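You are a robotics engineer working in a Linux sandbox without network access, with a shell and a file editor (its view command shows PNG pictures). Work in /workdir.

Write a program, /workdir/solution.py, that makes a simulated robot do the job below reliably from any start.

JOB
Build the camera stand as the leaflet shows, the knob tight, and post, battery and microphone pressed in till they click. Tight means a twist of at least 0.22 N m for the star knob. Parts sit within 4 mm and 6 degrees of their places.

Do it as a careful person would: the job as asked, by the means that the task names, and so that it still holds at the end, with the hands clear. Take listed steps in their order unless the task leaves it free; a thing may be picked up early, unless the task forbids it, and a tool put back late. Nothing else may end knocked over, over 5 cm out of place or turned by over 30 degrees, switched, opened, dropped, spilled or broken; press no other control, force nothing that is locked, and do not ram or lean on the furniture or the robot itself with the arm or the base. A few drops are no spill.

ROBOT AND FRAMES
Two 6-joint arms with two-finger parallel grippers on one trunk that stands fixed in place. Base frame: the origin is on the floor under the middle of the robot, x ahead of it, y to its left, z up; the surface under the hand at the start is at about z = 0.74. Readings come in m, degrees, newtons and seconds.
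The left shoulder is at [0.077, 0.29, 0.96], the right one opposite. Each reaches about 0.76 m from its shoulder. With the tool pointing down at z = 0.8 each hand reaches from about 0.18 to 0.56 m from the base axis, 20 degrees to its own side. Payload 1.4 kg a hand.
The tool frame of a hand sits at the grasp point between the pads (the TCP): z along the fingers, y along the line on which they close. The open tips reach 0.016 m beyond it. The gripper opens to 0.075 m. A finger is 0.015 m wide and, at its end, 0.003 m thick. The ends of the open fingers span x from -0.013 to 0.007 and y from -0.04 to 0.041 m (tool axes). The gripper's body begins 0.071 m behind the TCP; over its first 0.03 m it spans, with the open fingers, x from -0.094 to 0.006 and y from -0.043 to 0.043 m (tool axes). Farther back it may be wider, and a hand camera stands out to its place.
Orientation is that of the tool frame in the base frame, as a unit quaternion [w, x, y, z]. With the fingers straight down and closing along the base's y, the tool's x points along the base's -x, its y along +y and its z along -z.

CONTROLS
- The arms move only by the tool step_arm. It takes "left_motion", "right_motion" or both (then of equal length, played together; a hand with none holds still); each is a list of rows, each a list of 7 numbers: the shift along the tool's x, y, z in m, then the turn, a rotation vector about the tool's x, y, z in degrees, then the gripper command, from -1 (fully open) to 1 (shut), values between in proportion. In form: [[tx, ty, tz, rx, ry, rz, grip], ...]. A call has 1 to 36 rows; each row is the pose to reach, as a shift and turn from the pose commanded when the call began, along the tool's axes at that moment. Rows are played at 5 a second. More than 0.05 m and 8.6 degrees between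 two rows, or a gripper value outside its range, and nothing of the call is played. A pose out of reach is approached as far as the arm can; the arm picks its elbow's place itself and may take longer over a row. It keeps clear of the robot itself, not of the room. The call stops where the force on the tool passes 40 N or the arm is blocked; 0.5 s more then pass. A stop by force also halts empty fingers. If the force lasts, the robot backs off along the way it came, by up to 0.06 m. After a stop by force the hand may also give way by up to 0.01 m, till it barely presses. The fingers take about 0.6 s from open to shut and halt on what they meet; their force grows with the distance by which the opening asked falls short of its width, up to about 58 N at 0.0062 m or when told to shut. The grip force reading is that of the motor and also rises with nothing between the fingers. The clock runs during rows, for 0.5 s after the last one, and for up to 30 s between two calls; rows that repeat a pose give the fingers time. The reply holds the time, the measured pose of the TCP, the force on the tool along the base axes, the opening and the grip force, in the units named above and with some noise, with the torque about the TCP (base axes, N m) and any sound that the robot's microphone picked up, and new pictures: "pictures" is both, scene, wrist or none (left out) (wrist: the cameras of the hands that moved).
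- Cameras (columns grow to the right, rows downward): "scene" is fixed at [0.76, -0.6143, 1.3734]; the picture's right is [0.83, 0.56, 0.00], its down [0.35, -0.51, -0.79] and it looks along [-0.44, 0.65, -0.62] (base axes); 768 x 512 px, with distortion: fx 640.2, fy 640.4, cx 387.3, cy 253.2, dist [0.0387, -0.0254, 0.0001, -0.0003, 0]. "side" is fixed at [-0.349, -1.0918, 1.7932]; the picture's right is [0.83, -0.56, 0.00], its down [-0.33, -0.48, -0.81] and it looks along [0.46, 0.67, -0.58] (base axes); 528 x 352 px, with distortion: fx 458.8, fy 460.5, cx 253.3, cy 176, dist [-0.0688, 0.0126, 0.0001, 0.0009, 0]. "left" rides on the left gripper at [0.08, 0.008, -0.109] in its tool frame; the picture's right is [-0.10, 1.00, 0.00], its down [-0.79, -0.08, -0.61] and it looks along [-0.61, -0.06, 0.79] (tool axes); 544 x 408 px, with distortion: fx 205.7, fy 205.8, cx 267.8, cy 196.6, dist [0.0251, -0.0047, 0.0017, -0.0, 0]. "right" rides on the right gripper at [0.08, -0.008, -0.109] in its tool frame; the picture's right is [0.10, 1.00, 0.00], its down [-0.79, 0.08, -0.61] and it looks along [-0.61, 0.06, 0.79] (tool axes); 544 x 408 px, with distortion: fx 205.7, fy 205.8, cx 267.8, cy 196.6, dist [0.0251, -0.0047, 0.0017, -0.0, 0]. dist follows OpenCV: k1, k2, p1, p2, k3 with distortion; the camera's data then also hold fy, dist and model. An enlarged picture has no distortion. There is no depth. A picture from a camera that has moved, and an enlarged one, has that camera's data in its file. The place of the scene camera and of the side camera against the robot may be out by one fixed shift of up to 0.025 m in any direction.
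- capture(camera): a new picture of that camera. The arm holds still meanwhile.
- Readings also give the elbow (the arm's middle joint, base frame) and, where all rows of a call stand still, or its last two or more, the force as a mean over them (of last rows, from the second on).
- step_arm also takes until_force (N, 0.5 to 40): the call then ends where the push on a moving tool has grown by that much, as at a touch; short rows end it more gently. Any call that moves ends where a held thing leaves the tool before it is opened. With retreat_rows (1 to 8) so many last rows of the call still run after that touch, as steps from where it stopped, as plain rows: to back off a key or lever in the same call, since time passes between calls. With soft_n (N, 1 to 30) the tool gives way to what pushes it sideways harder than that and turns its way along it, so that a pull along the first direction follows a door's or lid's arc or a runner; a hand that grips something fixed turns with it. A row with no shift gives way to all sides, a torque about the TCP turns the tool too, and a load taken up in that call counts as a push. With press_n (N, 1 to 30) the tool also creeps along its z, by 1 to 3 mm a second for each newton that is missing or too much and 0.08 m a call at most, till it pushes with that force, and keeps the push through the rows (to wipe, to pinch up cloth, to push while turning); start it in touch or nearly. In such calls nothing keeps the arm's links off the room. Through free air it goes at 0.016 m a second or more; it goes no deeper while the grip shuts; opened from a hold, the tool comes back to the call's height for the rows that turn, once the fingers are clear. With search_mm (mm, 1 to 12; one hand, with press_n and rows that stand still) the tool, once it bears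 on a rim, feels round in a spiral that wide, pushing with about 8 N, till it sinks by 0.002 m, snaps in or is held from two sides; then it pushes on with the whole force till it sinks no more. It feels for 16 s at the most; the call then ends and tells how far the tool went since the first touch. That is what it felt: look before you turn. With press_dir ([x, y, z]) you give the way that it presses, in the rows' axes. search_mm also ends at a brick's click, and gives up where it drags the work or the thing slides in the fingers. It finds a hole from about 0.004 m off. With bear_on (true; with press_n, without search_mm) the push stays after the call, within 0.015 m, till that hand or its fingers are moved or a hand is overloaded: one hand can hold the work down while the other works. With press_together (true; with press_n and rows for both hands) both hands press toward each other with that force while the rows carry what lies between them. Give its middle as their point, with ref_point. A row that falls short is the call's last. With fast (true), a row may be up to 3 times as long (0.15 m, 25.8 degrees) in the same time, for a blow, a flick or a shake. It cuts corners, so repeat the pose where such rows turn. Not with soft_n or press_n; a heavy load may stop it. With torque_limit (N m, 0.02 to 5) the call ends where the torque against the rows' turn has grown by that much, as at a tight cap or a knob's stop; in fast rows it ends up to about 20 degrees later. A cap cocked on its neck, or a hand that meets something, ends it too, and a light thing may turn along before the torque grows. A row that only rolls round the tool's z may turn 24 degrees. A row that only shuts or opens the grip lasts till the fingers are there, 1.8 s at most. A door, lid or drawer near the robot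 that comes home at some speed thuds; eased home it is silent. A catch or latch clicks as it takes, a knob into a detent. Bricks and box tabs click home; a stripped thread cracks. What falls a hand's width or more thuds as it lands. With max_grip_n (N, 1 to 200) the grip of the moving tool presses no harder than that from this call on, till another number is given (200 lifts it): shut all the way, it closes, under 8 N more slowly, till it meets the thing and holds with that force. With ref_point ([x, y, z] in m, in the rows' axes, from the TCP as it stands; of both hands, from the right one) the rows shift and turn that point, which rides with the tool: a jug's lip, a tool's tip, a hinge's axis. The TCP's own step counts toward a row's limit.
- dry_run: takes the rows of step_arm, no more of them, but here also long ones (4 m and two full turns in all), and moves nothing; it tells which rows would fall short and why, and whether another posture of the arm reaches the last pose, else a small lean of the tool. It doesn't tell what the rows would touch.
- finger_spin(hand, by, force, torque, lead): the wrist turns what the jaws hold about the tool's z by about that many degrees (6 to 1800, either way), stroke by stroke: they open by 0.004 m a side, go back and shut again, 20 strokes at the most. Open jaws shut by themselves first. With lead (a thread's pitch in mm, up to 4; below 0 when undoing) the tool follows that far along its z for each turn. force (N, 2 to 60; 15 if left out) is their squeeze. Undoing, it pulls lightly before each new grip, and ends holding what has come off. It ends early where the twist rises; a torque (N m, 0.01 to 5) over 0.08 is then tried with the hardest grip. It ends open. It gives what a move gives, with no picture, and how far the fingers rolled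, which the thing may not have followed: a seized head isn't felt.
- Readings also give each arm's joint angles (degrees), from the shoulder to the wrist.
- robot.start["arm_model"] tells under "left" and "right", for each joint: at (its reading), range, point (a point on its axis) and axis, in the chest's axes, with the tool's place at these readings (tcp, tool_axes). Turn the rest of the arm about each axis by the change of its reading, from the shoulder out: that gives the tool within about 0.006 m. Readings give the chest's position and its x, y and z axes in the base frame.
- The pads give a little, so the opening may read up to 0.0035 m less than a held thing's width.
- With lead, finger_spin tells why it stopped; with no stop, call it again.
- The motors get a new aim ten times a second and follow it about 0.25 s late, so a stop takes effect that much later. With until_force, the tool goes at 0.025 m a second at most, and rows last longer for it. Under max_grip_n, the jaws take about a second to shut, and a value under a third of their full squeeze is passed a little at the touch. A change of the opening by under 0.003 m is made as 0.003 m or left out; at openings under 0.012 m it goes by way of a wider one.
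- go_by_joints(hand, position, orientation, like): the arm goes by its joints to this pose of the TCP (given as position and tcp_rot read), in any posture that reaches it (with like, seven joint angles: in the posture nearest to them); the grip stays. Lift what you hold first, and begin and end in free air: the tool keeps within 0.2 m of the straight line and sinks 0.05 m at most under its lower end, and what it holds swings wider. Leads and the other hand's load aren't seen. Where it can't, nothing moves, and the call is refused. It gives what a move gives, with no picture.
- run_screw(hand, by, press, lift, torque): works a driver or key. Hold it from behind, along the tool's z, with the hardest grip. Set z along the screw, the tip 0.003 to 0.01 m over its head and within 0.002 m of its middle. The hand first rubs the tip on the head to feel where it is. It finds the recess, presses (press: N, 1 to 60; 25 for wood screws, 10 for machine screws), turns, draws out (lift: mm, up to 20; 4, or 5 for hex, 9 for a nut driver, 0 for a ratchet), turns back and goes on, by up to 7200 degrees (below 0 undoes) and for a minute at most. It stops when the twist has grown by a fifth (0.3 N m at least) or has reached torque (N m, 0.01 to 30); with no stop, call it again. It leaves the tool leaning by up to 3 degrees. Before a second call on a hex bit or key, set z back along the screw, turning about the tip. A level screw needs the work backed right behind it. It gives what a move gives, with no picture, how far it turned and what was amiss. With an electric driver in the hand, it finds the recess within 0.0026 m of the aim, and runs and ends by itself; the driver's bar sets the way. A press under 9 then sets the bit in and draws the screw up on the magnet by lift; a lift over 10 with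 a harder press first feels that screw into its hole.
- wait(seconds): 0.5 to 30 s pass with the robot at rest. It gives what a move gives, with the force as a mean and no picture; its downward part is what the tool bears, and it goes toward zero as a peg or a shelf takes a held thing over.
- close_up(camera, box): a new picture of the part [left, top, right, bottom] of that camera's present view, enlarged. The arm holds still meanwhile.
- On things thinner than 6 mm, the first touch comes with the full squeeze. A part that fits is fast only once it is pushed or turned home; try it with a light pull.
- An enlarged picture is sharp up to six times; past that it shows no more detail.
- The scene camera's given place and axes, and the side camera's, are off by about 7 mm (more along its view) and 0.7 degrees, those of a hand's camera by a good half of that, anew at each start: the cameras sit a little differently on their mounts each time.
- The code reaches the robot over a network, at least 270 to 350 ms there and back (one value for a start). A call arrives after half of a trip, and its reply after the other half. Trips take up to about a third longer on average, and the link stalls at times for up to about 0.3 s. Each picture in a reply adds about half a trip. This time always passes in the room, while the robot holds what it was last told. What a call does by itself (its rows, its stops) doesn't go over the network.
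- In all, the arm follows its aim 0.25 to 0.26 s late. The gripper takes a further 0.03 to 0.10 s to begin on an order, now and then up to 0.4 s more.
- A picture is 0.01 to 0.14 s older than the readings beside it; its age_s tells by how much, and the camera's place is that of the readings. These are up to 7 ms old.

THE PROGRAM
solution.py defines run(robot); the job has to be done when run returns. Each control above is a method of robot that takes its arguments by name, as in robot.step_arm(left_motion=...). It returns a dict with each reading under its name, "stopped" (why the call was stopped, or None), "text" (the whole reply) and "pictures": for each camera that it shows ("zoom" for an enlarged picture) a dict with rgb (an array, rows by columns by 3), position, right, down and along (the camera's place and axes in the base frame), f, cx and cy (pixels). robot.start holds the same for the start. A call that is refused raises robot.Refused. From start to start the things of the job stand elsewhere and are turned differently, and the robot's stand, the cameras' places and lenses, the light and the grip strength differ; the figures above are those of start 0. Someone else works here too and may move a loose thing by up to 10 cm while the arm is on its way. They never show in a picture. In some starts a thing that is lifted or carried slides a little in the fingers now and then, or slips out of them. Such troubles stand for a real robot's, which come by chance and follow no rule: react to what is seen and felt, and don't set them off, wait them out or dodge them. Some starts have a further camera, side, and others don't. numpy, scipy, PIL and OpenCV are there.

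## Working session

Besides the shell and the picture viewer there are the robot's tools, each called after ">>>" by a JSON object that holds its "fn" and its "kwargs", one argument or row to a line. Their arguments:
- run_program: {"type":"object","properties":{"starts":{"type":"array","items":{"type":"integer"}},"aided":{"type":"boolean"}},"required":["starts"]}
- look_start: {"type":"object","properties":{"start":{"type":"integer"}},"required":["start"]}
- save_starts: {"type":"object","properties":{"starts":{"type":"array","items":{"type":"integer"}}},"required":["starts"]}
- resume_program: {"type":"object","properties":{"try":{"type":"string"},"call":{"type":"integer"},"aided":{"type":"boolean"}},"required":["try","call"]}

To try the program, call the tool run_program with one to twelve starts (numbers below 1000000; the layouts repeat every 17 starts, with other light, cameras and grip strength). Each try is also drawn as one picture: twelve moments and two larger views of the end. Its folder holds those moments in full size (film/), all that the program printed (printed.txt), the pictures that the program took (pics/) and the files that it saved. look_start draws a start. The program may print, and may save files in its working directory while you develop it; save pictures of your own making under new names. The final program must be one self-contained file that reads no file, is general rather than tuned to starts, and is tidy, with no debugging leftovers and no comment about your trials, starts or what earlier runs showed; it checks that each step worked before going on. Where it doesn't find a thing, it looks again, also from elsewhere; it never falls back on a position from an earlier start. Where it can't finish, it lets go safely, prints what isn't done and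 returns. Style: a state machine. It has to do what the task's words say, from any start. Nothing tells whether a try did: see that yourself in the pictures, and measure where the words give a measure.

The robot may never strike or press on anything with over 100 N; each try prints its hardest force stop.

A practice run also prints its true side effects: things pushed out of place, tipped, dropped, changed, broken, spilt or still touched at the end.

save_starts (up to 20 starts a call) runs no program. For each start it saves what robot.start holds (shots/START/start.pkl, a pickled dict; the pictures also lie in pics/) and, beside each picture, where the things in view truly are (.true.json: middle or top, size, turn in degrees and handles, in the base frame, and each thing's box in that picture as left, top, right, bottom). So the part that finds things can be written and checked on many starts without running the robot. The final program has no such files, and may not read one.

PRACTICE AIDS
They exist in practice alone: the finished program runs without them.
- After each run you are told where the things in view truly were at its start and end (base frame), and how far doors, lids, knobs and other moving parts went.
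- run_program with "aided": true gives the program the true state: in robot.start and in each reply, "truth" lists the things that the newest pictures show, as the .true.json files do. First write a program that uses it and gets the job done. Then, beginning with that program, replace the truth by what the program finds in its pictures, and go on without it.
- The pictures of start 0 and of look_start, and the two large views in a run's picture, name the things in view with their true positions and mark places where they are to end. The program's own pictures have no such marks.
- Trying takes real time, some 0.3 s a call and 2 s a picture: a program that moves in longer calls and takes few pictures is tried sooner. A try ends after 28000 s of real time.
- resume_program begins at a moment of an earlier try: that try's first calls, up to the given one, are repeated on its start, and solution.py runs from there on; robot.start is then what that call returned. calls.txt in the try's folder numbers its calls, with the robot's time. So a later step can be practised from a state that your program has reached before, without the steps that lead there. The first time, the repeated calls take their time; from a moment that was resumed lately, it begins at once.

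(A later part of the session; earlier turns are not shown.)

```bash
cd /workdir/dev/src; cat f_*.py h_*.py
```

```text
# ------------------------------------------------------------------- sight

SIDE_MOUNTS = {side: pose(Rotation.from_matrix([[0.097 * s, -0.7871, -0.6091], [0.9953, 0.0767 * s, 0.0594 * s],
                                                [0, -0.612, 0.7909]]).as_matrix(), (0.08, -0.008 * s, -0.109))
               for side, s in SIDE.items()}
ON_TABLE = spread(300, 300, 0.3, 0.1, 0.1, 30)
WORK_AREA = np.array([(x, y, TABLE) for x in np.arange(0.2, 0.8, 0.06) for y in np.arange(-0.42, 0.5, 0.06)])


def along_link(a, b):
    z = unit(b - a)
    x = unit(np.cross(z, (0.1, 1, 0.01)))
    return pose(np.array([x, np.cross(z, x), z]).T, a)


class Sight:
    """Keeps the belief true to the pictures: follows the parts that are known and seeks the others."""

    def __init__(self, robot, belief, openings):
        self.robot, self.belief, self.openings = robot, belief, openings
        self.lenses, self.whites, self.frames = {}, {}, {}
        self.marks = {name: 0.0 for name, part in PARTS.items() if part.mark is not None}
        for camera, picture in robot.start["pictures"].items():
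            view = self.lenses[camera] = View(picture)
            if camera in SIDE:
                self.frames[camera] = camera + " eye"
                belief.put(camera + " eye", camera, SIDE_MOUNTS[camera], spread(3.5, 3.5, 6, 0.4, 0.4, 0.4))
            else:
                self.frames[camera] = camera
                belief.put(camera, None, view.stated_pose, spread(14, 14, 18, 0.6, 0.6, 0.6))

    def known(self):
        return [name for name in PARTS if name in self.belief]

    def snap(self, camera, points=None, border=0.02):
        """A new picture: the whole view, or enlarged round these points. None if they are out of view."""
        if points is None:
            return self.develop(camera, self.robot.capture(camera=camera)["pictures"][camera], True)
        lens = self.lenses[camera]
        placed = apply(inv(self.belief.where(self.frames[camera])), points)
        placed = placed[(placed[:, 2] > 0.03) & lens.inside(lens.project(placed), -20)]
        if not len(placed):
            return None
        pixels, margin = lens.project(placed), lens.f * border / np.median(placed[:, 2])
        low, high = pixels.min(0) - margin, pixels.max(0) + margin
        half = lens.size / 2 * np.clip(((high - low) / lens.size).max(), 1 / 6, 0.95)
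        middle = np.clip((low + high) / 2, half, lens.size - half)
        box = [int(round(v)) for v in np.r_[middle - half, middle + half]]
        return self.develop(camera, self.robot.close_up(camera=camera, box=box)["pictures"]["zoom"], False)

    def develop(self, camera, picture, whole):
        view = View(picture)
        view.camera, view.frame = camera, self.frames[camera]
        if whole or camera not in self.whites:
            points = apply(inv(self.belief.where(view.frame)), WORK_AREA[np.abs(WORK_AREA[:, 0] - 0.44) < 0.2])
            seen = Match(view, None, self.blockers(view.frame)).unblocked(points)
            colours = view.at(view.colours, view.project(points[seen]))
            if len(colours) > 15:
                colours = colours[np.argsort(colours.sum(1))]
                self.whites[camera] = np.median(colours[len(colours) // 2:len(colours) * 9 // 10], 0)
        view.white = self.whites.get(camera, np.percentile(view.colours[::8, ::8], 75, (0, 1)))
        return view

    def blockers(self, frame, but=None):
        """Whatever may stand before a thing: its shape, the camera's pose in it, and a margin."""
        belief, things = self.belief, []
        for side in SIDE:
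            tool, mounting = belief.where(side), belief.mounting(side)
            things += [(FINGERS[s], tool @ shift(y=s * self.openings[side] / 2), 1.5 * MM) for s in (-1, 1)]
            things.append((HAND, tool, 4 * MM))
            if frame != side + " eye":
                joints = apply(mounting, chain(side, belief.joints[side])[1])
                stalk = apply(tool, [(-0.015, 0, -0.113), (0.09, 0, -0.115)])
                things += [(shape, along_link(a, b), 0.0) for shape, a, b in (
                    (LINK, joints[1], joints[2]), (LINK, joints[2], joints[3]), (WRIST, joints[3], joints[4]),
                    (STALK, *stalk))]
        things += [(PARTS[name].shape, belief.where(name), 0.8 * MM) for name in self.known() if name != but]
        eye = belief.where(frame)
        return [(shape, inv(T) @ eye, margin) for shape, T, margin in things]

    def matcher(self, view, name):
        return Match(view, PARTS[name].shape, self.blockers(view.frame, name), PARTS[name].tint)

    def take_in(self, view, name, fit):
        self.belief.observe(view.frame, name, fit.pose, fit.covariance(), fit.covariance() @ fit.pull)

    def calibrate(self, view):
        """Places a hand's camera on its hand by the open fingers."""
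        expected, covariance = self.belief.doubt(view.frame, view.camera)
        fit = Match(view, OPEN_FINGERS).locate(expected, covariance)
        trace("fingers", view.camera, fit and round(fit.score, 2))  #dev
        if fit is None or fit.score < 0.5:
            return False
        fit.information = np.linalg.inv(np.linalg.inv(fit.information) + spread(0.25, 0.15, 0.3, 0.4, 0.4, 0.4))
        fit.pull = np.zeros(6)
        self.take_in(view, view.camera, fit)
        return True

    def slack(self, name):
        """What may have shifted unseen, and how: a held part between the pads, or the foot of a pile on the table."""
        root = self.belief.root(name)
        if root in SIDE:
            A = adjoint(self.belief.between(name, root)[0])
            return name, A @ spread(4, 0.1, 4, 0.3, 6, 0.3) @ A.T
        T = self.belief.where(root)
        return root, about(T, apply(T, PARTS[root].shape.centre), spread(5, 5, 0.05, 0.05, 0.05, 4))

    def follow(self, view, name, widen=1.0):
        """Looks for a part where it is believed to be, and failing that, within its slack.

        True if it is there, False if it should be in sight but is not, None if the picture cannot tell.
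        """
        match = self.matcher(view, name)
        expected, covariance = self.belief.doubt(view.frame, name)
        match.samples(expected)
        if match.in_sight < 28:
            return None
        well_seen = match.in_sight > 0.5 * match.possible
        covariance = 2 * covariance + spread(*SETTLED)
        fit = match.locate(expected, covariance)
        good = self.credible(match, fit, 0.42)
        if widen and not (good and fit.score > 0.52 and fit.surprise < 3.2):
            loose, slack = self.slack(name)
            A = widen * adjoint(self.belief.between(name, loose)[0])
            wide = match.locate(expected, covariance + A @ slack @ A.T)
            if (self.credible(match, wide, 0.5) and wide.share_seen > 0.25
                    and (not good or fit.surprise > 3.2 or wide.score > fit.score + 0.12)):
                trace("  shifted", name, loose)  #dev
                self.belief.loosen(loose, widen ** 2 * slack)
                fit, good = wide, True
        trace_fit(self, view, name, match, fit, expected, good, None)  #dev
        if not good:
            return False if well_seen else None
        self.belief.loosen(name, spread(*SETTLED))
        self.take_in(view, name, fit)
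        self.read_mark(view, name)
        return True

    def misses(self, view, name):
        """Whether a part should be in plain sight in a picture, and does not show there."""
        match = self.matcher(view, name)
        expected, covariance = self.belief.doubt(view.frame, name)
        match.samples(expected)
        return (match.in_sight > 0.6 * match.possible
                and not self.credible(match, match.locate(expected, 2 * covariance + spread(*SETTLED)), 0.35))

    @staticmethod
    def credible(match, fit, least):
        return (fit is not None and fit.count >= 25 and fit.score > least + 4 / fit.count and fit.surprise < 5
                and match.tint_share(fit.pose) > 0.35)

    def read_mark(self, view, name):
        """Tells the marked face of a part from the plain one opposite, and turns the belief round if need be."""
        part = PARTS[name]
        if part.mark is None:
            return
        reverse = part.flip if len(part.likenesses) > len(part.turns) else part.turns[1]
        middle, width, height = part.mark
        face = np.array([middle + a * width + b * height for a in np.linspace(-1, 1, 15) for b in np.linspace(-1, 1, 9)])
        match, T = self.matcher(view, name), self.belief.between(view.frame, name)[0]
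        for sign, S in ((1, T), (-1, T @ reverse)):
            points = apply(S, face)
            facing = -unit(points.mean(0)) @ S[:3, :3] @ unit(np.cross(width, height))
            pixels = view.project(points[match.unblocked(points)])
            if facing > 0.25 and len(pixels) > 0.6 * len(face) and np.ptp(pixels, axis=0).min() > 14:
                low, high = np.percentile(view.at(view.colours, pixels).mean(1), (8, 92))
                self.marks[name] += sign * facing * np.clip((high - low - 0.38) / 0.2, -1, 1)
                trace("mark", name, sign, round(high - low, 2), round(self.marks[name], 2))  #dev
        if self.marks[name] < 0:
            self.belief.relabel(name, reverse)
            self.marks[name] *= -1

    def corners(self, name):
        return apply(self.belief.where(name), PARTS[name].shape.corners)

    def in_sight(self, camera, name):
        """The share of a part's edges that a camera can see now."""
        frame = self.frames[camera]
        match = Match(self.lenses[camera], PARTS[name].shape, self.blockers(frame, name))
        match.samples(self.belief.between(frame, name)[0])
        return match.in_sight / match.possible

    def look(self, camera, names, points=None, border=0.02, widen=1.0):
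        """Takes an enlarged picture of some points (or of the first part) and follows the parts in it."""
        if self.in_sight(camera, names[0]) < 0.12:
            return dict.fromkeys(names)
        view = self.snap(camera, self.corners(names[0]) if points is None else points, border)
        return {name: view and self.follow(view, name, widen) for name in names if name in self.belief}

    def confirm(self, name, cameras, enough=1, **options):
        """Looks at a part with one camera after another, till enough of them have seen it; answers as follow does."""
        results = []
        for camera in cameras:
            if camera in self.frames and results.count(True) < enough:
                results.append(self.look(camera, [name], **options)[name])
        return True if True in results else False if False in results else None

    def overview(self, camera, picture=None):
        """A whole picture, with the largest known parts followed in it."""
        view = self.snap(camera) if picture is None else self.develop(camera, picture, True)
        for name in ("plate", "block"):
            if name in self.belief:
                self.follow(view, name)
        return view

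    def seek(self, view, name, rests, near=None, within=1.0, lean=0.3):
        """Seeks a resting part in a whole picture, and makes sure of it in an enlarged one."""
        part, eye, tries = PARTS[name], self.belief.where(view.frame), []
        guesses = self.guesses(view, name, rests, near, within)
        for T in guesses + [T @ pose(rz(np.pi)) for T in guesses if name in ("plate", "block")]:
            fit = self.judge(view, name, T, lean)
            tries.append((fit.score, self.laid(part, T, eye @ fit.pose)) if fit else (0.0, T))
        tries.sort(key=lambda t: -t[0])
        best, least = None, 0.46
        for score, T in tries[:2 + (len(tries) > 2 and tries[2][0] > 0)]:
            if least < 0.62 and (best is None or score > 0):
                close = self.snap(view.camera, apply(T, part.shape.corners), 0.035)
                fit = close and self.judge(close, name, T, lean)
                if fit and fit.score > least:
                    best, least = (close, name, T, fit, lean), fit.score
        if best:
            self.adopt(*best)
        return best is not None

    @staticmethod
    def laid(part, rest, seen):
        """The resting pose that is nearest to the one seen."""
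        T = pose(rz(yaw_of(seen @ inv(rest)))) @ rest
        T[:2, 3] += (apply(seen, part.shape.centre) - apply(T, part.shape.centre))[:2]
        return T

    def guesses(self, view, name, rests, near=None, within=1.0):
        """The likeliest resting poses of a part in a picture, the best first."""
        part, eye = PARTS[name], self.belief.where(view.frame)
        flat, results = Overhead(view, eye, self.blockers(view.frame, name)), []
        for rest in rests:
            merits, yaws = flat.merits(part, rest)
            if near is not None:
                merits[np.linalg.norm(flat.GRID[..., :2] - near[:2], axis=2) > within] = 0
            for _ in range(4):
                v, u = np.unravel_index(merits.argmax(), merits.shape)
                results.append((merits[v, u], pose(rz(yaws[v, u]), flat.GRID[v, u]) @ rest))
                cv2.circle(merits, (int(u), int(v)), 7, 0, -1)
        results.sort(key=lambda r: -r[0])
        trace("guesses", view.camera, name, [(round(float(m), 2), (T[:2, 3] * 1e3).round().tolist()) for m, T in results[:4]])  #dev
        return [T for merit, T in results if merit > max(0.6 * results[0][0], 0.1) and self.free(name, T)][:4]

    def free(self, name, T):
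        """Whether a part could be there without running through another."""
        points = apply(T, PARTS[name].shape.inner)
        return all((PARTS[thing].shape.distance(apply(inv(self.belief.where(thing)), points)) < -MM).mean() < 0.1
                   for thing in self.known() if thing != name and self.belief.root(thing) != name)

    def judge(self, view, name, T, lean=0.3):
        """Fits a part round a guessed resting pose; gives the fit if it is credible."""
        match, eye = self.matcher(view, name), self.belief.where(view.frame)
        room, doubt = self.belief.doubt(view.frame, None)
        covariance = (about(T, apply(T, PARTS[name].shape.centre), spread(4, 4, lean, lean, lean, 6))
                      + adjoint(inv(T)) @ doubt @ adjoint(inv(T)).T)
        fit = match.locate(inv(eye) @ T, covariance)
        good = self.credible(match, fit, 0.4) and fit.share_seen > 0.45
        if good and PARTS[name].accent:
            good = match.shows_accent(fit.pose, *PARTS[name].accent)
        trace_fit(self, view, name, match, fit, inv(eye) @ T, good, "judge")  #dev
        return fit if good else None

    def adopt(self, view, name, T, fit, lean=0.0):
        """Takes a part as resting on the table, seen as the fit says."""
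        part = PARTS[name]
        T = self.laid(part, T, self.belief.where(view.frame) @ fit.pose)
        covariance = ON_TABLE + (lean > 1) * spread(0, 0, lean, lean, lean, 0)
        self.belief.put(name, None, T, about(T, apply(T, part.shape.centre), covariance))
        self.take_in(view, name, fit)
        if name in self.marks:
            self.marks[name] = 0.0
            self.read_mark(view, name)


# ------------------------------------------------------------------- hands

STIFFNESS = np.array([80.0, 80.0, 80.0, 10.0, 10.0, 10.0])
FRICTION = np.radians([0.2, 0.55, 0.3, 0.4, 0.35, 0.35])
RELUCTANCE = np.array([0.65, 1.8, 1.0, 0.35, 0.5, 0.8])
ROW_SHIFT, ROW_TURN, MOST_LEAD = 0.044, 7.5 * DEG, 10 * DEG


class Mishap(Exception):
    """A move that did not go as planned."""


class Stop(Mishap):
    """A move that the robot ended early."""


def read_joints(reply, side):
    """The joint readings, made finer by the reading of the tool's position."""
    q = np.radians(np.delete(reply[side + "_joint angles"], 2))
    J = jacobian(side, q)[:3]
    miss = reply[side + "_position"] - tool_pose(side, q)[:3, 3]
    return q + J.T @ np.linalg.solve(J @ J.T + 0.02 * np.eye(3), miss)


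def timed(side, path, pace):
    """A path's postures at each row, at a share of the full speed and easing in and out."""
    fine = [path[0]]
    for q in path[1:]:
        count = int(route_length(side, fine[-1], q) / 0.012) + 1
        fine += list(fine[-1] + (q - fine[-1]) * np.arange(1, count + 1)[:, None] / count)
    tools = [tool_pose(side, q) for q in fine]
    way = np.cumsum([0] + [max(norm(B[:3, 3] - A[:3, 3]) / ROW_SHIFT, angle_of(inv(A) @ B) / ROW_TURN, 1e-6)
                           for A, B in zip(tools, tools[1:])]) / pace
    count = int(np.ceil(way[-1])) + 2
    speeds = np.minimum(np.minimum(np.arange(count) + 1, count - np.arange(count)) / 3, 1)
    marks = np.cumsum(speeds) / speeds.sum() * way[-1]
    return np.array([np.interp(marks, way, joint) for joint in np.transpose(fine)]).T


def quiet_sway(side, q):
    """A sway of each joint by its friction, in the directions that move the tool least."""
    sways = FRICTION * list(product([1], *[(1, -1)] * 5))
    return sways[np.argmin(np.linalg.norm(sways @ jacobian(side, q)[:3].T * [1, 1, 1.5], axis=1))]


class Hands:
    """Moves the soft arms. An arm's aim leads its joints by friction, by its load and by the push that is wanted."""

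    def __init__(self, robot, belief):
        self.robot, self.belief, self.sounds = robot, belief, ""
        self.openings, self.forces, self.torques, self.aims, self.leans = {}, {}, {}, {}, {}
        self.grips, self.masses, self.widths = (dict.fromkeys(SIDE, value) for value in (-1.0, 0.0, 0.0))
        for side in SIDE:
            self.aims[side], self.leans[side] = read_joints(robot.start, side), np.zeros(6)
            belief.add_arm(side, self.aims[side])
        self.note(robot.start)

    def note(self, reply):
        TRACE["t"] = reply["time_s"]  #dev
        TRACE["truth"] = reply.get("truth")  #dev
        TRACE["reply"] = reply  #dev
        self.sounds += "".join(line for line in reply["text"].splitlines() if line.startswith("heard"))
        for side in SIDE:
            self.belief.note_joints(side, read_joints(reply, side))
            self.openings[side] = reply[side + "_grip_width"]
            self.forces[side] = np.array(reply.get(side + "_mean force", reply[side + "_ft_force"]))
            self.torques[side] = np.array(reply[side + "_ft_torque"])

    def pause(self):
        reply = self.robot.wait(seconds=0.6)
        self.note(reply)
        return reply

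    def reset_aim(self, side):
        """A stop leaves the aim at a pose that is not told; a move by joints to the present pose makes it known."""
        reply = self.pause()
        self.aims[side] = self.belief.joints[side]
        position, orientation, like = ([float(v) for v in reply[side + key]]
                                       for key in ("_position", "_tcp_rot", "_joint angles"))
        with suppress(self.robot.Refused):
            self.note(self.robot.go_by_joints(hand=side, position=position, orientation=orientation, like=like))

    def play(self, side, postures, **options):
        """Aims at these postures, one a row."""
        postures = list(postures)
        while postures:
            back, rows = inv(tool_pose(side, self.aims[side])), []
            for q in postures[:36]:
                step = untwist(back @ tool_pose(side, q))
                if norm(step[3:]) > 150 * DEG:
                    break
                rows.append([*step[:3].tolist(), *np.degrees(step[3:]).tolist(), self.grips[side]])
            before = self.belief.joints[side]
            reply = self.robot.step_arm(**{side + "_motion": rows}, pictures="none", **options)
            self.note(reply)
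            self.aims[side], postures = postures[len(rows) - 1], postures[len(rows):]
            trace_move(self, side, before, len(rows), reply)  #dev
            if reply["stopped"] or "out of reach" in reply["text"]:
                self.reset_aim(side)
                raise Stop(reply["stopped"] or "out of reach")
            if self.has_lost(side):
                raise Mishap("the part slipped out")

    def has_lost(self, side):
        return self.openings[side] < self.widths[side] / 2

    def heard(self, *sounds):
        return any(sound in self.sounds for sound in sounds)

    def push_lead(self, side, q, force, point=None):
        """How far the aim has to lead the joints to push with this force, at the tool or at another point."""
        lever = np.zeros(3) if point is None else point - self.belief.where(side)[:3, 3]
        return jacobian(side, q).T @ np.r_[force, np.cross(lever, force)] / STIFFNESS

    def steady_lead(self, side, q):
        return self.leans[side] + self.push_lead(side, q, 9.81 * self.masses[side] * Z)

    def move(self, side, path, pace=1.0, rock=False, force=np.zeros(3), **options):
        """Takes the joints through these postures, easing in and out; pace is a share of the full speed.

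        Friction is made up for by a lead in the way that each joint goes, or more finely (rock) by a sway
        of the aim that dies away at the end.
        """
        start = self.belief.joints[side]
        postures = timed(side, [start] + list(path), pace)
        if rock:
            sizes = np.r_[np.full(len(postures), 2.8), np.linspace(2.8, 0.8, 10), 0]
            postures = np.vstack([postures, postures[[-1] * 11]])
            leads = (sizes * (-1) ** np.arange(len(sizes)))[:, None] * quiet_sway(side, postures[-1])
        else:
            leads = [np.zeros(6)]
            for change in np.diff(np.vstack([start, postures]), axis=0):
                leads.append(np.clip(leads[-1] + RELUCTANCE * change, -FRICTION, FRICTION))
            leads = leads[1:]
        aims = [q + lead + self.steady_lead(side, q) + self.push_lead(side, q, force) for q, lead in zip(postures, leads)]
        self.play(side, self.bridge(side, aims[0]) + aims + aims[-1:] * (1 if rock else 2), **options)

    def bridge(self, side, q, pace=0.9):
        """Rows that lead from the present aim to just before this one."""
        aim = self.aims[side]
        D = inv(tool_pose(side, aim)) @ tool_pose(side, q)
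        count = int(max(norm(D[:3, 3]) / ROW_SHIFT, angle_of(D) / ROW_TURN) / pace) + 1
        return [aim + (q - aim) * k / count for k in range(1, count)]

    def joints(self, side, T):
        """The readings at which the tool truly has this pose."""
        q = joints_for(side, inv(self.belief.mounting(side)) @ T)
        if joint_room(q) > 0:
            q = q - self.belief.joint_error(side, q)
        if joint_room(q) <= 0:
            raise Mishap("out of reach")
        return q

    def line(self, side, T, pace=0.25, **options):
        """Takes the tool straight to this pose."""
        here = self.belief.where(side)
        count = int(norm(T[:3, 3] - here[:3, 3]) / 0.01 + angle_of(inv(here) @ T) / (5 * DEG)) + 1
        self.move(side, [self.joints(side, blend(here, T, k / count)) for k in range(1, count + 1)], pace, **options)

    def settle(self, side, T, pace=0.15):
        """Comes finely to a pose in free air. What then remains is a steady error, and is partly learnt."""
        self.line(side, T, pace, rock=True)
        error = self.joints(side, T) - self.belief.joints[side]
        if np.abs(error).max() < DEG:
            self.leans[side] += 0.25 * error

    def wiggle(self, side, point, least, most):
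        """Draws a point of the held part round in a level spiral, chiefly with the soft wrist, keeping up the push."""
        aim, J = self.aims[side], jacobian(side, self.belief.joints[side])
        J = J[:3] + np.cross(J[3:].T, point - self.belief.where(side)[:3, 3]).T
        easiest = (J / STIFFNESS).T @ np.linalg.inv(J / STIFFNESS @ J.T)
        radii = np.r_[least / 2, np.linspace(least, most, 25), most / 2, most / 3, most / 4, 0, 0, 0]
        self.play(side, [aim + easiest @ (radius * rz(k * np.pi / 4)[:, 0]) for k, radius in enumerate(radii)])

    def relax(self, side):
        """Takes all push off what the hand touches."""
        q = self.belief.joints[side]
        aim = q + self.steady_lead(side, q)
        self.play(side, self.bridge(side, aim, 0.3) + [aim] * 2)

    def press(self, side, point, force):
        """One stroke that leans down on a point of the held part with up to this force, and eases off again."""
        q = self.belief.joints[side]
        rest, lead = q + self.steady_lead(side, q), self.push_lead(side, q, -Z, point)
        force = min(force, MOST_LEAD / np.abs(lead[:3]).max())
        rise = list(np.linspace(2, force, int(force / 2.5)))
        aims = [np.clip(rest + f * lead, JOINT_LOW + DEG, JOINT_HIGH - DEG) for f in rise + [force] * 3 + rise[::-1] + [2]]
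        self.play(side, self.bridge(side, aims[0], 0.5) + aims)

    def set_opening(self, side, opening):
        """Opens or shuts the fingers on the spot; an opening of 0 grips."""
        self.grips[side] = float(np.clip(1 - 2 * opening / FULL_OPENING, -1, 1))
        self.masses[side] = self.widths[side] = 0.0
        self.play(side, [self.aims[side]] * 2)
```

```bash
cd /workdir/dev/src; cat i_*.py; sed -n 1,250p j_*.py
```

```text
# ---------------------------------------------------- travelling and searching

class Arms:
    """Takes the arms from place to place, round the things that the belief knows of."""

    def __init__(self, hands, planner):
        self.hands, self.planner, self.belief = hands, planner, hands.belief

    def held(self, side):
        return next((name for name in PARTS if name in self.belief and self.belief.parent[name] == side), None)

    def travel(self, side, goal, make_room=True):
        """Goes to a posture by a roomy way if there is one, else slowly by a tight one."""
        name, start = self.held(side), self.belief.joints[side]
        load = name and apply(self.belief.value[name], PARTS[name].skin)
        for ease, effort, pace in ((1.0, 60, 0.6 if name else 0.9), (TIGHT, 120, 0.3), (TIGHT, 500, 0.3)):
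            room = self.planner.room(side)
            path = room.route(start, goal, self.hands.openings[side], load, ease, effort)
            trace("route", side, ease, effort, path and len(path), why_ends(room, self.hands.openings[side], load) if path is None else "")  #dev
            if path:
                return self.hands.move(side, path, pace)
            if effort == 120 and make_room:
                self.perch(other(side), -1)
        raise Mishap("no free way")

    def perch(self, side, which=0):
        if norm(PERCHES[side][which] - self.belief.joints[side]) > 4 * DEG:
            self.travel(side, PERCHES[side][which], False)

    def make_way(self, side, tools, watched):
        """Perches the other arm clear of these tool poses, and of the scene camera's view of some points."""
        belief, mate = self.belief, other(side)
        postures = [q for q in self.planner.room(side).joints(np.array(tools)) if joint_room(q) > 0]
        postures += [(a + b) / 2 for a, b in zip(postures, postures[1:])] + [belief.joints[side]]
        working = np.vstack([arm_balls(belief, side, q)[::2] for q in postures])
        eye = belief.where("scene")[:3, 3]
        rays = [np.c_[p + np.linspace(0.05, 0.8, 25)[:, None] * (eye - p), np.full(25, 0.02)] for p in watched]

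        def drawback(k):
            balls = arm_balls(belief, mate, PERCHES[mate][k])
            return (0.1 * k + 0.15 * (norm(PERCHES[mate][k] - belief.joints[mate]) > 4 * DEG)
                    + 60 * max(0, 0.07 - gap_between(balls, working)) + sum(gap_between(balls, ray) < 0 for ray in rays))

        which = min(range(len(PERCHES[mate])), key=drawback)
        if norm(PERCHES[mate][which] - belief.joints[mate]) > 4 * DEG:
            self.travel(mate, PERCHES[mate][which])

    def back_off(self, side):
        """Draws an empty hand back along its fingers."""
        here = self.belief.where(side)
        self.hands.line(side, self.planner.room(side).way_out(here, self.hands.openings[side]), 0.4)


class Finder:
    """Seeks parts whose place is not known, with all cameras and from more and more places."""

    LOOKOUTS = [np.array([x, y, TABLE]) for x, y in ((0.45, 0), (0.3, 0.2), (0.3, -0.2), (0.55, 0.22), (0.55, -0.22))]

    def __init__(self, sight, arms):
        self.sight, self.arms, self.belief, self.planner = sight, arms, sight.belief, arms.planner

    def views(self):
        return {camera: self.sight.overview(camera) for camera in self.sight.frames}

    def gather(self, views, names, near=None, within=1.0, fallen=False):
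        """Seeks these parts in the pictures, as they are laid out or (fallen) in any pose."""
        sight = self.sight
        for name, camera in product(names, ("scene", "left", "right", "side")):
            if camera not in views or name in self.belief:
                continue
            if name == "post" and "block" in self.belief and self.find_post(camera):
                continue
            rests = PARTS[name].rests if fallen else PARTS[name].rests[:name != "post"]
            if rests and sight.seek(views[camera], name, rests, near, within, 5 if fallen else 0.3):
                self.planner.ground.note_parts([sight.corners(name)])
                for view in views.values() if name in ("plate", "block") else ():
                    sight.follow(view, name)

    def find_post(self, camera):
        """Seeks the post in its block, whose two ends look much alike."""
        belief, sight = self.belief, self.sight
        for _ in range(2):
            belief.put("post", "block", POST_IN_BLOCK, spread(1.5, 1.5, 1, 1.5, 1.5, 4))
            if sight.look(camera, ["post"], widen=0)["post"]:
                return True
            belief.forget("post")
            belief.relabel("block", pose(rz(np.pi)))
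        return False

    def note_ground(self, views):
        for view in views.values():
            flat = Overhead(view, self.belief.where(view.frame), self.sight.blockers(view.frame))
            self.planner.ground.bare |= flat.layer(0, TABLE_TINT)[0, flat.RIM:-flat.RIM, flat.RIM:-flat.RIM] > 0.6

    def survey(self, pictures):
        """Finds the kit, first from where the hands begin and then from their perches."""
        views = {camera: self.sight.develop(camera, picture, True) for camera, picture in pictures.items()}
        for side in SIDE:
            self.sight.calibrate(views[side])
        self.gather(views, list(PARTS))
        self.note_ground(views)
        for side in SIDE:
            self.arms.hands.move(side, PERCHES[side][:1], 0.8)
        views = self.views()
        for side in SIDE:
            self.sight.calibrate(views[side])
        self.gather(views, list(PARTS))
        self.note_ground(views)

    def review(self):
        """Seeks the loose parts that no longer lie where they did."""
        view = self.sight.overview("scene")
        for name in self.sight.known():
            if (self.belief.parent[name] is None and self.sight.misses(view, name)
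                    and self.sight.confirm(name, self.sight.frames) is False):
                trace("gone", name)  #dev
                self.belief.forget(name)
                self.search(name)

    def lookouts(self, targets):
        """Takes a free hand to where it sees each target in turn, and gives its picture."""
        for turned, target in product((0.0, 0.9, -0.9), targets):
            for side in sorted(SIDE, key=lambda s: norm(shoulder(s) - target)):
                room = self.planner.room(side)
                q = next(room.viewpoints(target, self.arms.hands.openings[side], turned), None)
                if q is not None and not self.arms.held(side):
                    self.arms.travel(side, q)
                    yield {side: self.sight.overview(side)}
                    break

    def search(self, name, fallen=False):
        """Seeks a part round its last known place, and then everywhere."""
        belief, wanted = self.belief, ["block"] * (name == "post") + [name]
        last = apply(belief.where(name), PARTS[name].shape.centre) * [1, 1, 0] + TABLE * Z if name in belief.value else None

        def found_in(views):
            for reach, any_pose in [(0.16, fallen)] * (last is not None) + [(None, False), (None, True)]:
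                if name not in belief:
                    self.gather(views, wanted, reach and last, reach, any_pose)
            return name in belief

        if last is not None and found_in({"scene": self.sight.overview("scene")}):
            return True
        for side in SIDE:
            if not self.arms.held(side):
                self.arms.perch(side)
        return found_in(self.views()) or any(
            found_in(views) for views in self.lookouts([last] * (last is not None) + self.LOOKOUTS))


# ----------------------------------------------------------------- the job

MOST_SETBACKS = 12
KNOB_TORQUE, KNOB_PITCH, THREAD = 0.58, 1.25 * MM, 2200 * DEG


class Builder:
    """The state machine: each state does one thing, checks that it worked, and returns the next state."""

    def __init__(self, robot):
        self.robot, self.belief = robot, Belief()
        self.hands = Hands(robot, self.belief)
        self.sight = Sight(robot, self.belief, self.hands.openings)
        self.planner = Planner(self.belief)
        self.arms = Arms(self.hands, self.planner)
        self.finder = Finder(self.sight, self.arms)
        self.mounted, self.foreseen, self.tight = set(), set(), False
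        self.name, self.plan, self.side = None, None, "left"
        self.ahead, self.lay_down = (), False
        self.stroke, self.screwed = None, 0.0
        self.setbacks = self.tries = self.strokes = 0

    def run(self, state=None):
        state = state or self.survey
        while state:
            trace_state(self, state)  #dev
            try:
                state = state()
            except (Mishap, self.robot.Refused) as trouble:
                trace("!! MISHAP", trouble)  #dev
                self.setbacks += 1
                state = self.recover if self.setbacks < MOST_SETBACKS + 3 else self.give_up

    # ---- what the states share

    def cameras(self):
        return self.side, "scene", other(self.side), "side"

    def seat(self, height=0.0):
        """The pose of the part in hand at this height over its seat."""
        part = PARTS[self.name]
        return self.belief.where(part.host) @ part.seat @ shift(z=height) @ self.plan.likeness

    def tool_for(self, T):
        """The tool's pose that puts the part in hand at T."""
        return T @ inv(self.belief.value[self.name])

    def misplacement(self):
        """How far the part in hand is from its seat: a twist in the seat's axes."""
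        likeness = inv(self.plan.likeness)
        return untwist(inv(self.seat() @ likeness) @ self.belief.where(self.name) @ likeness)

    def foot(self):
        """The point of the part that goes into its seat first."""
        return (self.belief.where(self.name) @ inv(self.plan.likeness))[:3, 3]

    def over_seat(self):
        return (self.plan.spot is None and PARTS[self.name].host in self.belief
                and norm(self.misplacement()[:2]) < 15 * MM)

    def clicked(self):
        return PARTS[self.name].clicks and self.hands.heard("snap", "click")

    def inspect(self, wide=False):
        """Looks at the part in hand and at what it goes on, from two sides at least, and gives its misplacement."""
        name, part = self.name, PARTS[self.name]
        hosts = [part.host] + [STEPS[STEPS.index(name) - 1]] * (name in ("spacer", "arm", "knob"))
        mouth = (self.seat(part.tight) @ inv(self.plan.likeness))[:3, 3]
        points = self.sight.corners(name)
        points = np.vstack([mouth, points if wide else points[np.linalg.norm(points - mouth, axis=1) < 0.045]])
        held, below = [], []
        for camera in self.cameras():
            if camera in self.sight.frames and min(held.count(True), below.count(True)) < 2:
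                seen = self.sight.look(camera, [name] + hosts, points, 0.035 if wide else 0.02)
                held.append(seen[name])
                below.append(any(seen.get(host) for host in hosts) or seen[part.host])
        if True not in below and False in below:
            self.find_stand()
        if wide and True not in held and not self.sight.confirm(name, self.cameras(), widen=2.5):
            self.lay_down = True
            raise Mishap(f"the {name} is not seen in the hand")
        miss = self.misplacement()
        trace("misplaced", miss[:3] * 1e3, miss[3:] / DEG, "sigma", np.sqrt(np.diag(self.belief.doubt(part.host, name)[1]))[:3] * 1e3, held, below)  #dev
        return miss

    def find_stand(self):
        if not self.sight.confirm("plate", self.cameras(), 2, widen=3.0):
            self.belief.forget("plate")
            raise Mishap("the plate is not where it was")

    def let_go(self, parent):
        name, side, hands = self.name, self.side, self.hands
        hands.masses[side] = hands.widths[side] = 0.0
        hands.relax(side)
        self.belief.attach(name, parent)
        self.belief.loosen(name, spread(0.7, 0.7, 0.7, 1.5, 1.5, 1.5))
        hands.set_opening(side, opening_for(self.plan.width, self.belief.where(side)))
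        with suppress(Mishap):
            self.arms.back_off(side)

    # ---- choosing what to do

    def survey(self):
        self.finder.survey(self.robot.start["pictures"])
        for name in PARTS:
            if name not in self.belief:
                self.finder.search(name)
        trace_truth(self.belief)  #dev
        return self.next_step

    def next_step(self):
        to_do = [name for name in STEPS if name not in self.mounted]
        self.ahead, self.lay_down = (), False
        if self.setbacks >= MOST_SETBACKS:
            return self.give_up
        if "plate" not in self.belief:
            self.name = "plate"
            return self.search
        if "knob" in self.mounted and not self.tight:
            return self.tighten
        if not to_do:
            return self.finish
        self.name = to_do[0]
        self.finder.review()
        return self.look_ahead if self.name in self.belief else self.search

    def search(self):
        if self.finder.search(self.name):
            return self.next_step
        if self.name in STEPS and self.find_on_seat((0.0,)):
            return self.check_seat
        self.setbacks += 3
        raise Mishap(f"the {self.name} is not found")

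    def look_ahead(self):
        """Fetches a later part now if the stand will be in its way by then."""
        for k, name in enumerate(STEPS):
            if k > STEPS.index(self.name) and name not in self.foreseen and all(n in self.belief for n in STEPS[:k + 1]):
                self.foreseen.add(name)
                if self.planner.plan(name, seated=STEPS[:k]) is None:
                    self.name, self.ahead, self.lay_down = name, STEPS[:k], True
                    break
        return self.choose

    def choose(self):
        name = self.name
        self.plan = self.planner.plan(name, None, self.ahead, self.lay_down)
        if self.plan is None and self.ahead:
            return self.next_step
        if self.plan is None:
            self.belief.forget(name)
            self.setbacks += 1
            raise Mishap(f"no way to take the {name}")
        self.side = self.plan.side
        stations = self.planner.stations(name, self.plan, self.planner.room(self.side))
        self.arms.make_way(self.side, stations, [T[:3, 3] for T in stations[1::2]])
        return self.approach

    # ---- taking a part

    def find_again(self, enough):
        """Makes sure that the part still lies where it did, and gives the tool's pose to take it."""
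        name, belief = self.name, self.belief
        if not self.sight.confirm(name, self.cameras(), enough, border=0.03):
            root = belief.root(name)
            if root == "block" and not self.sight.confirm(root, self.cameras()):
                belief.forget(root)
            belief.forget(name)
            raise Mishap(f"the {name} is not where it was")
        return self.plan.pick(belief.where(name))

    def approach(self):
        name, plan, side, hands = self.name, self.plan, self.side, self.hands
        planned, opening = plan.pick(self.belief.where(name)), plan.opening(self.belief.where(name))
        room = self.planner.room(side)
        hands.set_opening(side, opening)
        self.arms.travel(side, room.joints(room.way_out(planned, opening)))
        self.sight.overview(side)
        pick = self.find_again(2)
        if (norm(pick[:3, 3] - planned[:3, 3]) > 0.025 or angle_of(inv(planned) @ pick) > 25 * DEG
                or np.isinf(self.planner.room(side).close_quarters(name, pick, plan.width, opening, LIFT, -1.5 * MM))):
            raise Mishap(f"the {name} cannot be taken as planned")
        hands.line(side, pick @ shift(z=-26 * MM))
        pick = self.find_again(1)
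        for allowed in (2.0, 2.6, 3.5):
            hands.settle(side, pick)
            pick = self.find_again(1)
            miss = untwist(inv(pick) @ self.belief.where(side))
            trace("pick miss", miss[:3] * 1e3, miss[3:] / DEG)  #dev
            if norm(miss[:3]) < allowed * MM and norm(miss[3:]) < 1.4 * allowed * DEG:
                return self.grasp
        self.planner.banned.append((name, side, pick))
        raise Mishap(f"the hand does not get to the {name}")

    def grasp(self):
        name, plan, side, belief, hands = self.name, self.plan, self.side, self.belief, self.hands
        pick, rise = plan.pick(belief.where(name)), self.planner.lift_for(name)
        miss = untwist(inv(belief.where(side)) @ pick)
        hands.set_opening(side, 0)
        trace("grasped", hands.openings[side], plan.width)  #dev
        if abs(hands.openings[side] - plan.width + MM) > 3.5 * MM:
            hands.set_opening(side, plan.opening(belief.where(name)))
            self.planner.banned.append((name, side, pick))
            belief.loosen(name, spread(3, 3, 1, 1, 1, 5))
            raise Mishap(f"the fingers did not close on the {name} as planned")
        held = twist(miss * [1, 0, 1, 0, 1, 0]) @ inv(plan.grasp)
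        A = adjoint(inv(held))
        belief.put(name, side, held, A @ spread(1.5, 0.4, 1.5, 1, 2.5, 1.5) @ A.T * (1 + 8 * abs(plan.skew)))
        hands.masses[side], hands.widths[side] = PARTS[name].mass, hands.openings[side]
        hands.sounds, self.tries = "", 0
        hands.line(side, shift(z=rise) @ belief.where(side), 0.2)
        return self.carry

    def carry(self):
        name, side = self.name, self.side
        if not self.sight.confirm(name, self.cameras(), 2):
            self.sight.confirm(name, self.cameras(), 2, widen=2.5)
        plan = self.planner.plan(name, self.plan, self.ahead, self.lay_down)
        if plan is None:
            self.lay_down = not self.lay_down
            raise Mishap(f"no way on with the {name}")
        self.plan = plan
        stations = self.planner.stations(name, plan, self.planner.room(side))
        self.arms.make_way(side, stations, [stations[-1][:3, 3]])
        self.arms.travel(side, self.hands.joints(side, stations[2]))
        self.sight.overview(side)
        return self.align if plan.spot is None else self.set_down

    def set_down(self):
        name, spot, belief = self.name, self.plan.spot, self.belief
        self.sight.confirm(name, self.cameras(), 2)
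        with suppress(Stop):
            self.hands.line(self.side, self.tool_for(shift(z=-1.5 * MM) @ spot), 0.08, rock=True)
        self.let_go(None)
        T = self.sight.laid(PARTS[name], spot, belief.where(name))
        belief.put(name, None, T, about(T, apply(T, PARTS[name].shape.centre), spread(3, 3, 0.5, 0.5, 0.5, 4)))
        if not self.sight.confirm(name, self.cameras(), 2):
            belief.forget(name)
            self.finder.search(name, True)
        self.setbacks += not self.ahead
        return self.next_step

    # ---- mounting it

    def align(self):
        """Brings the part right over its seat."""
        self.inspect(True)
        slid = untwist(self.belief.value[self.name] @ self.plan.grasp)
```

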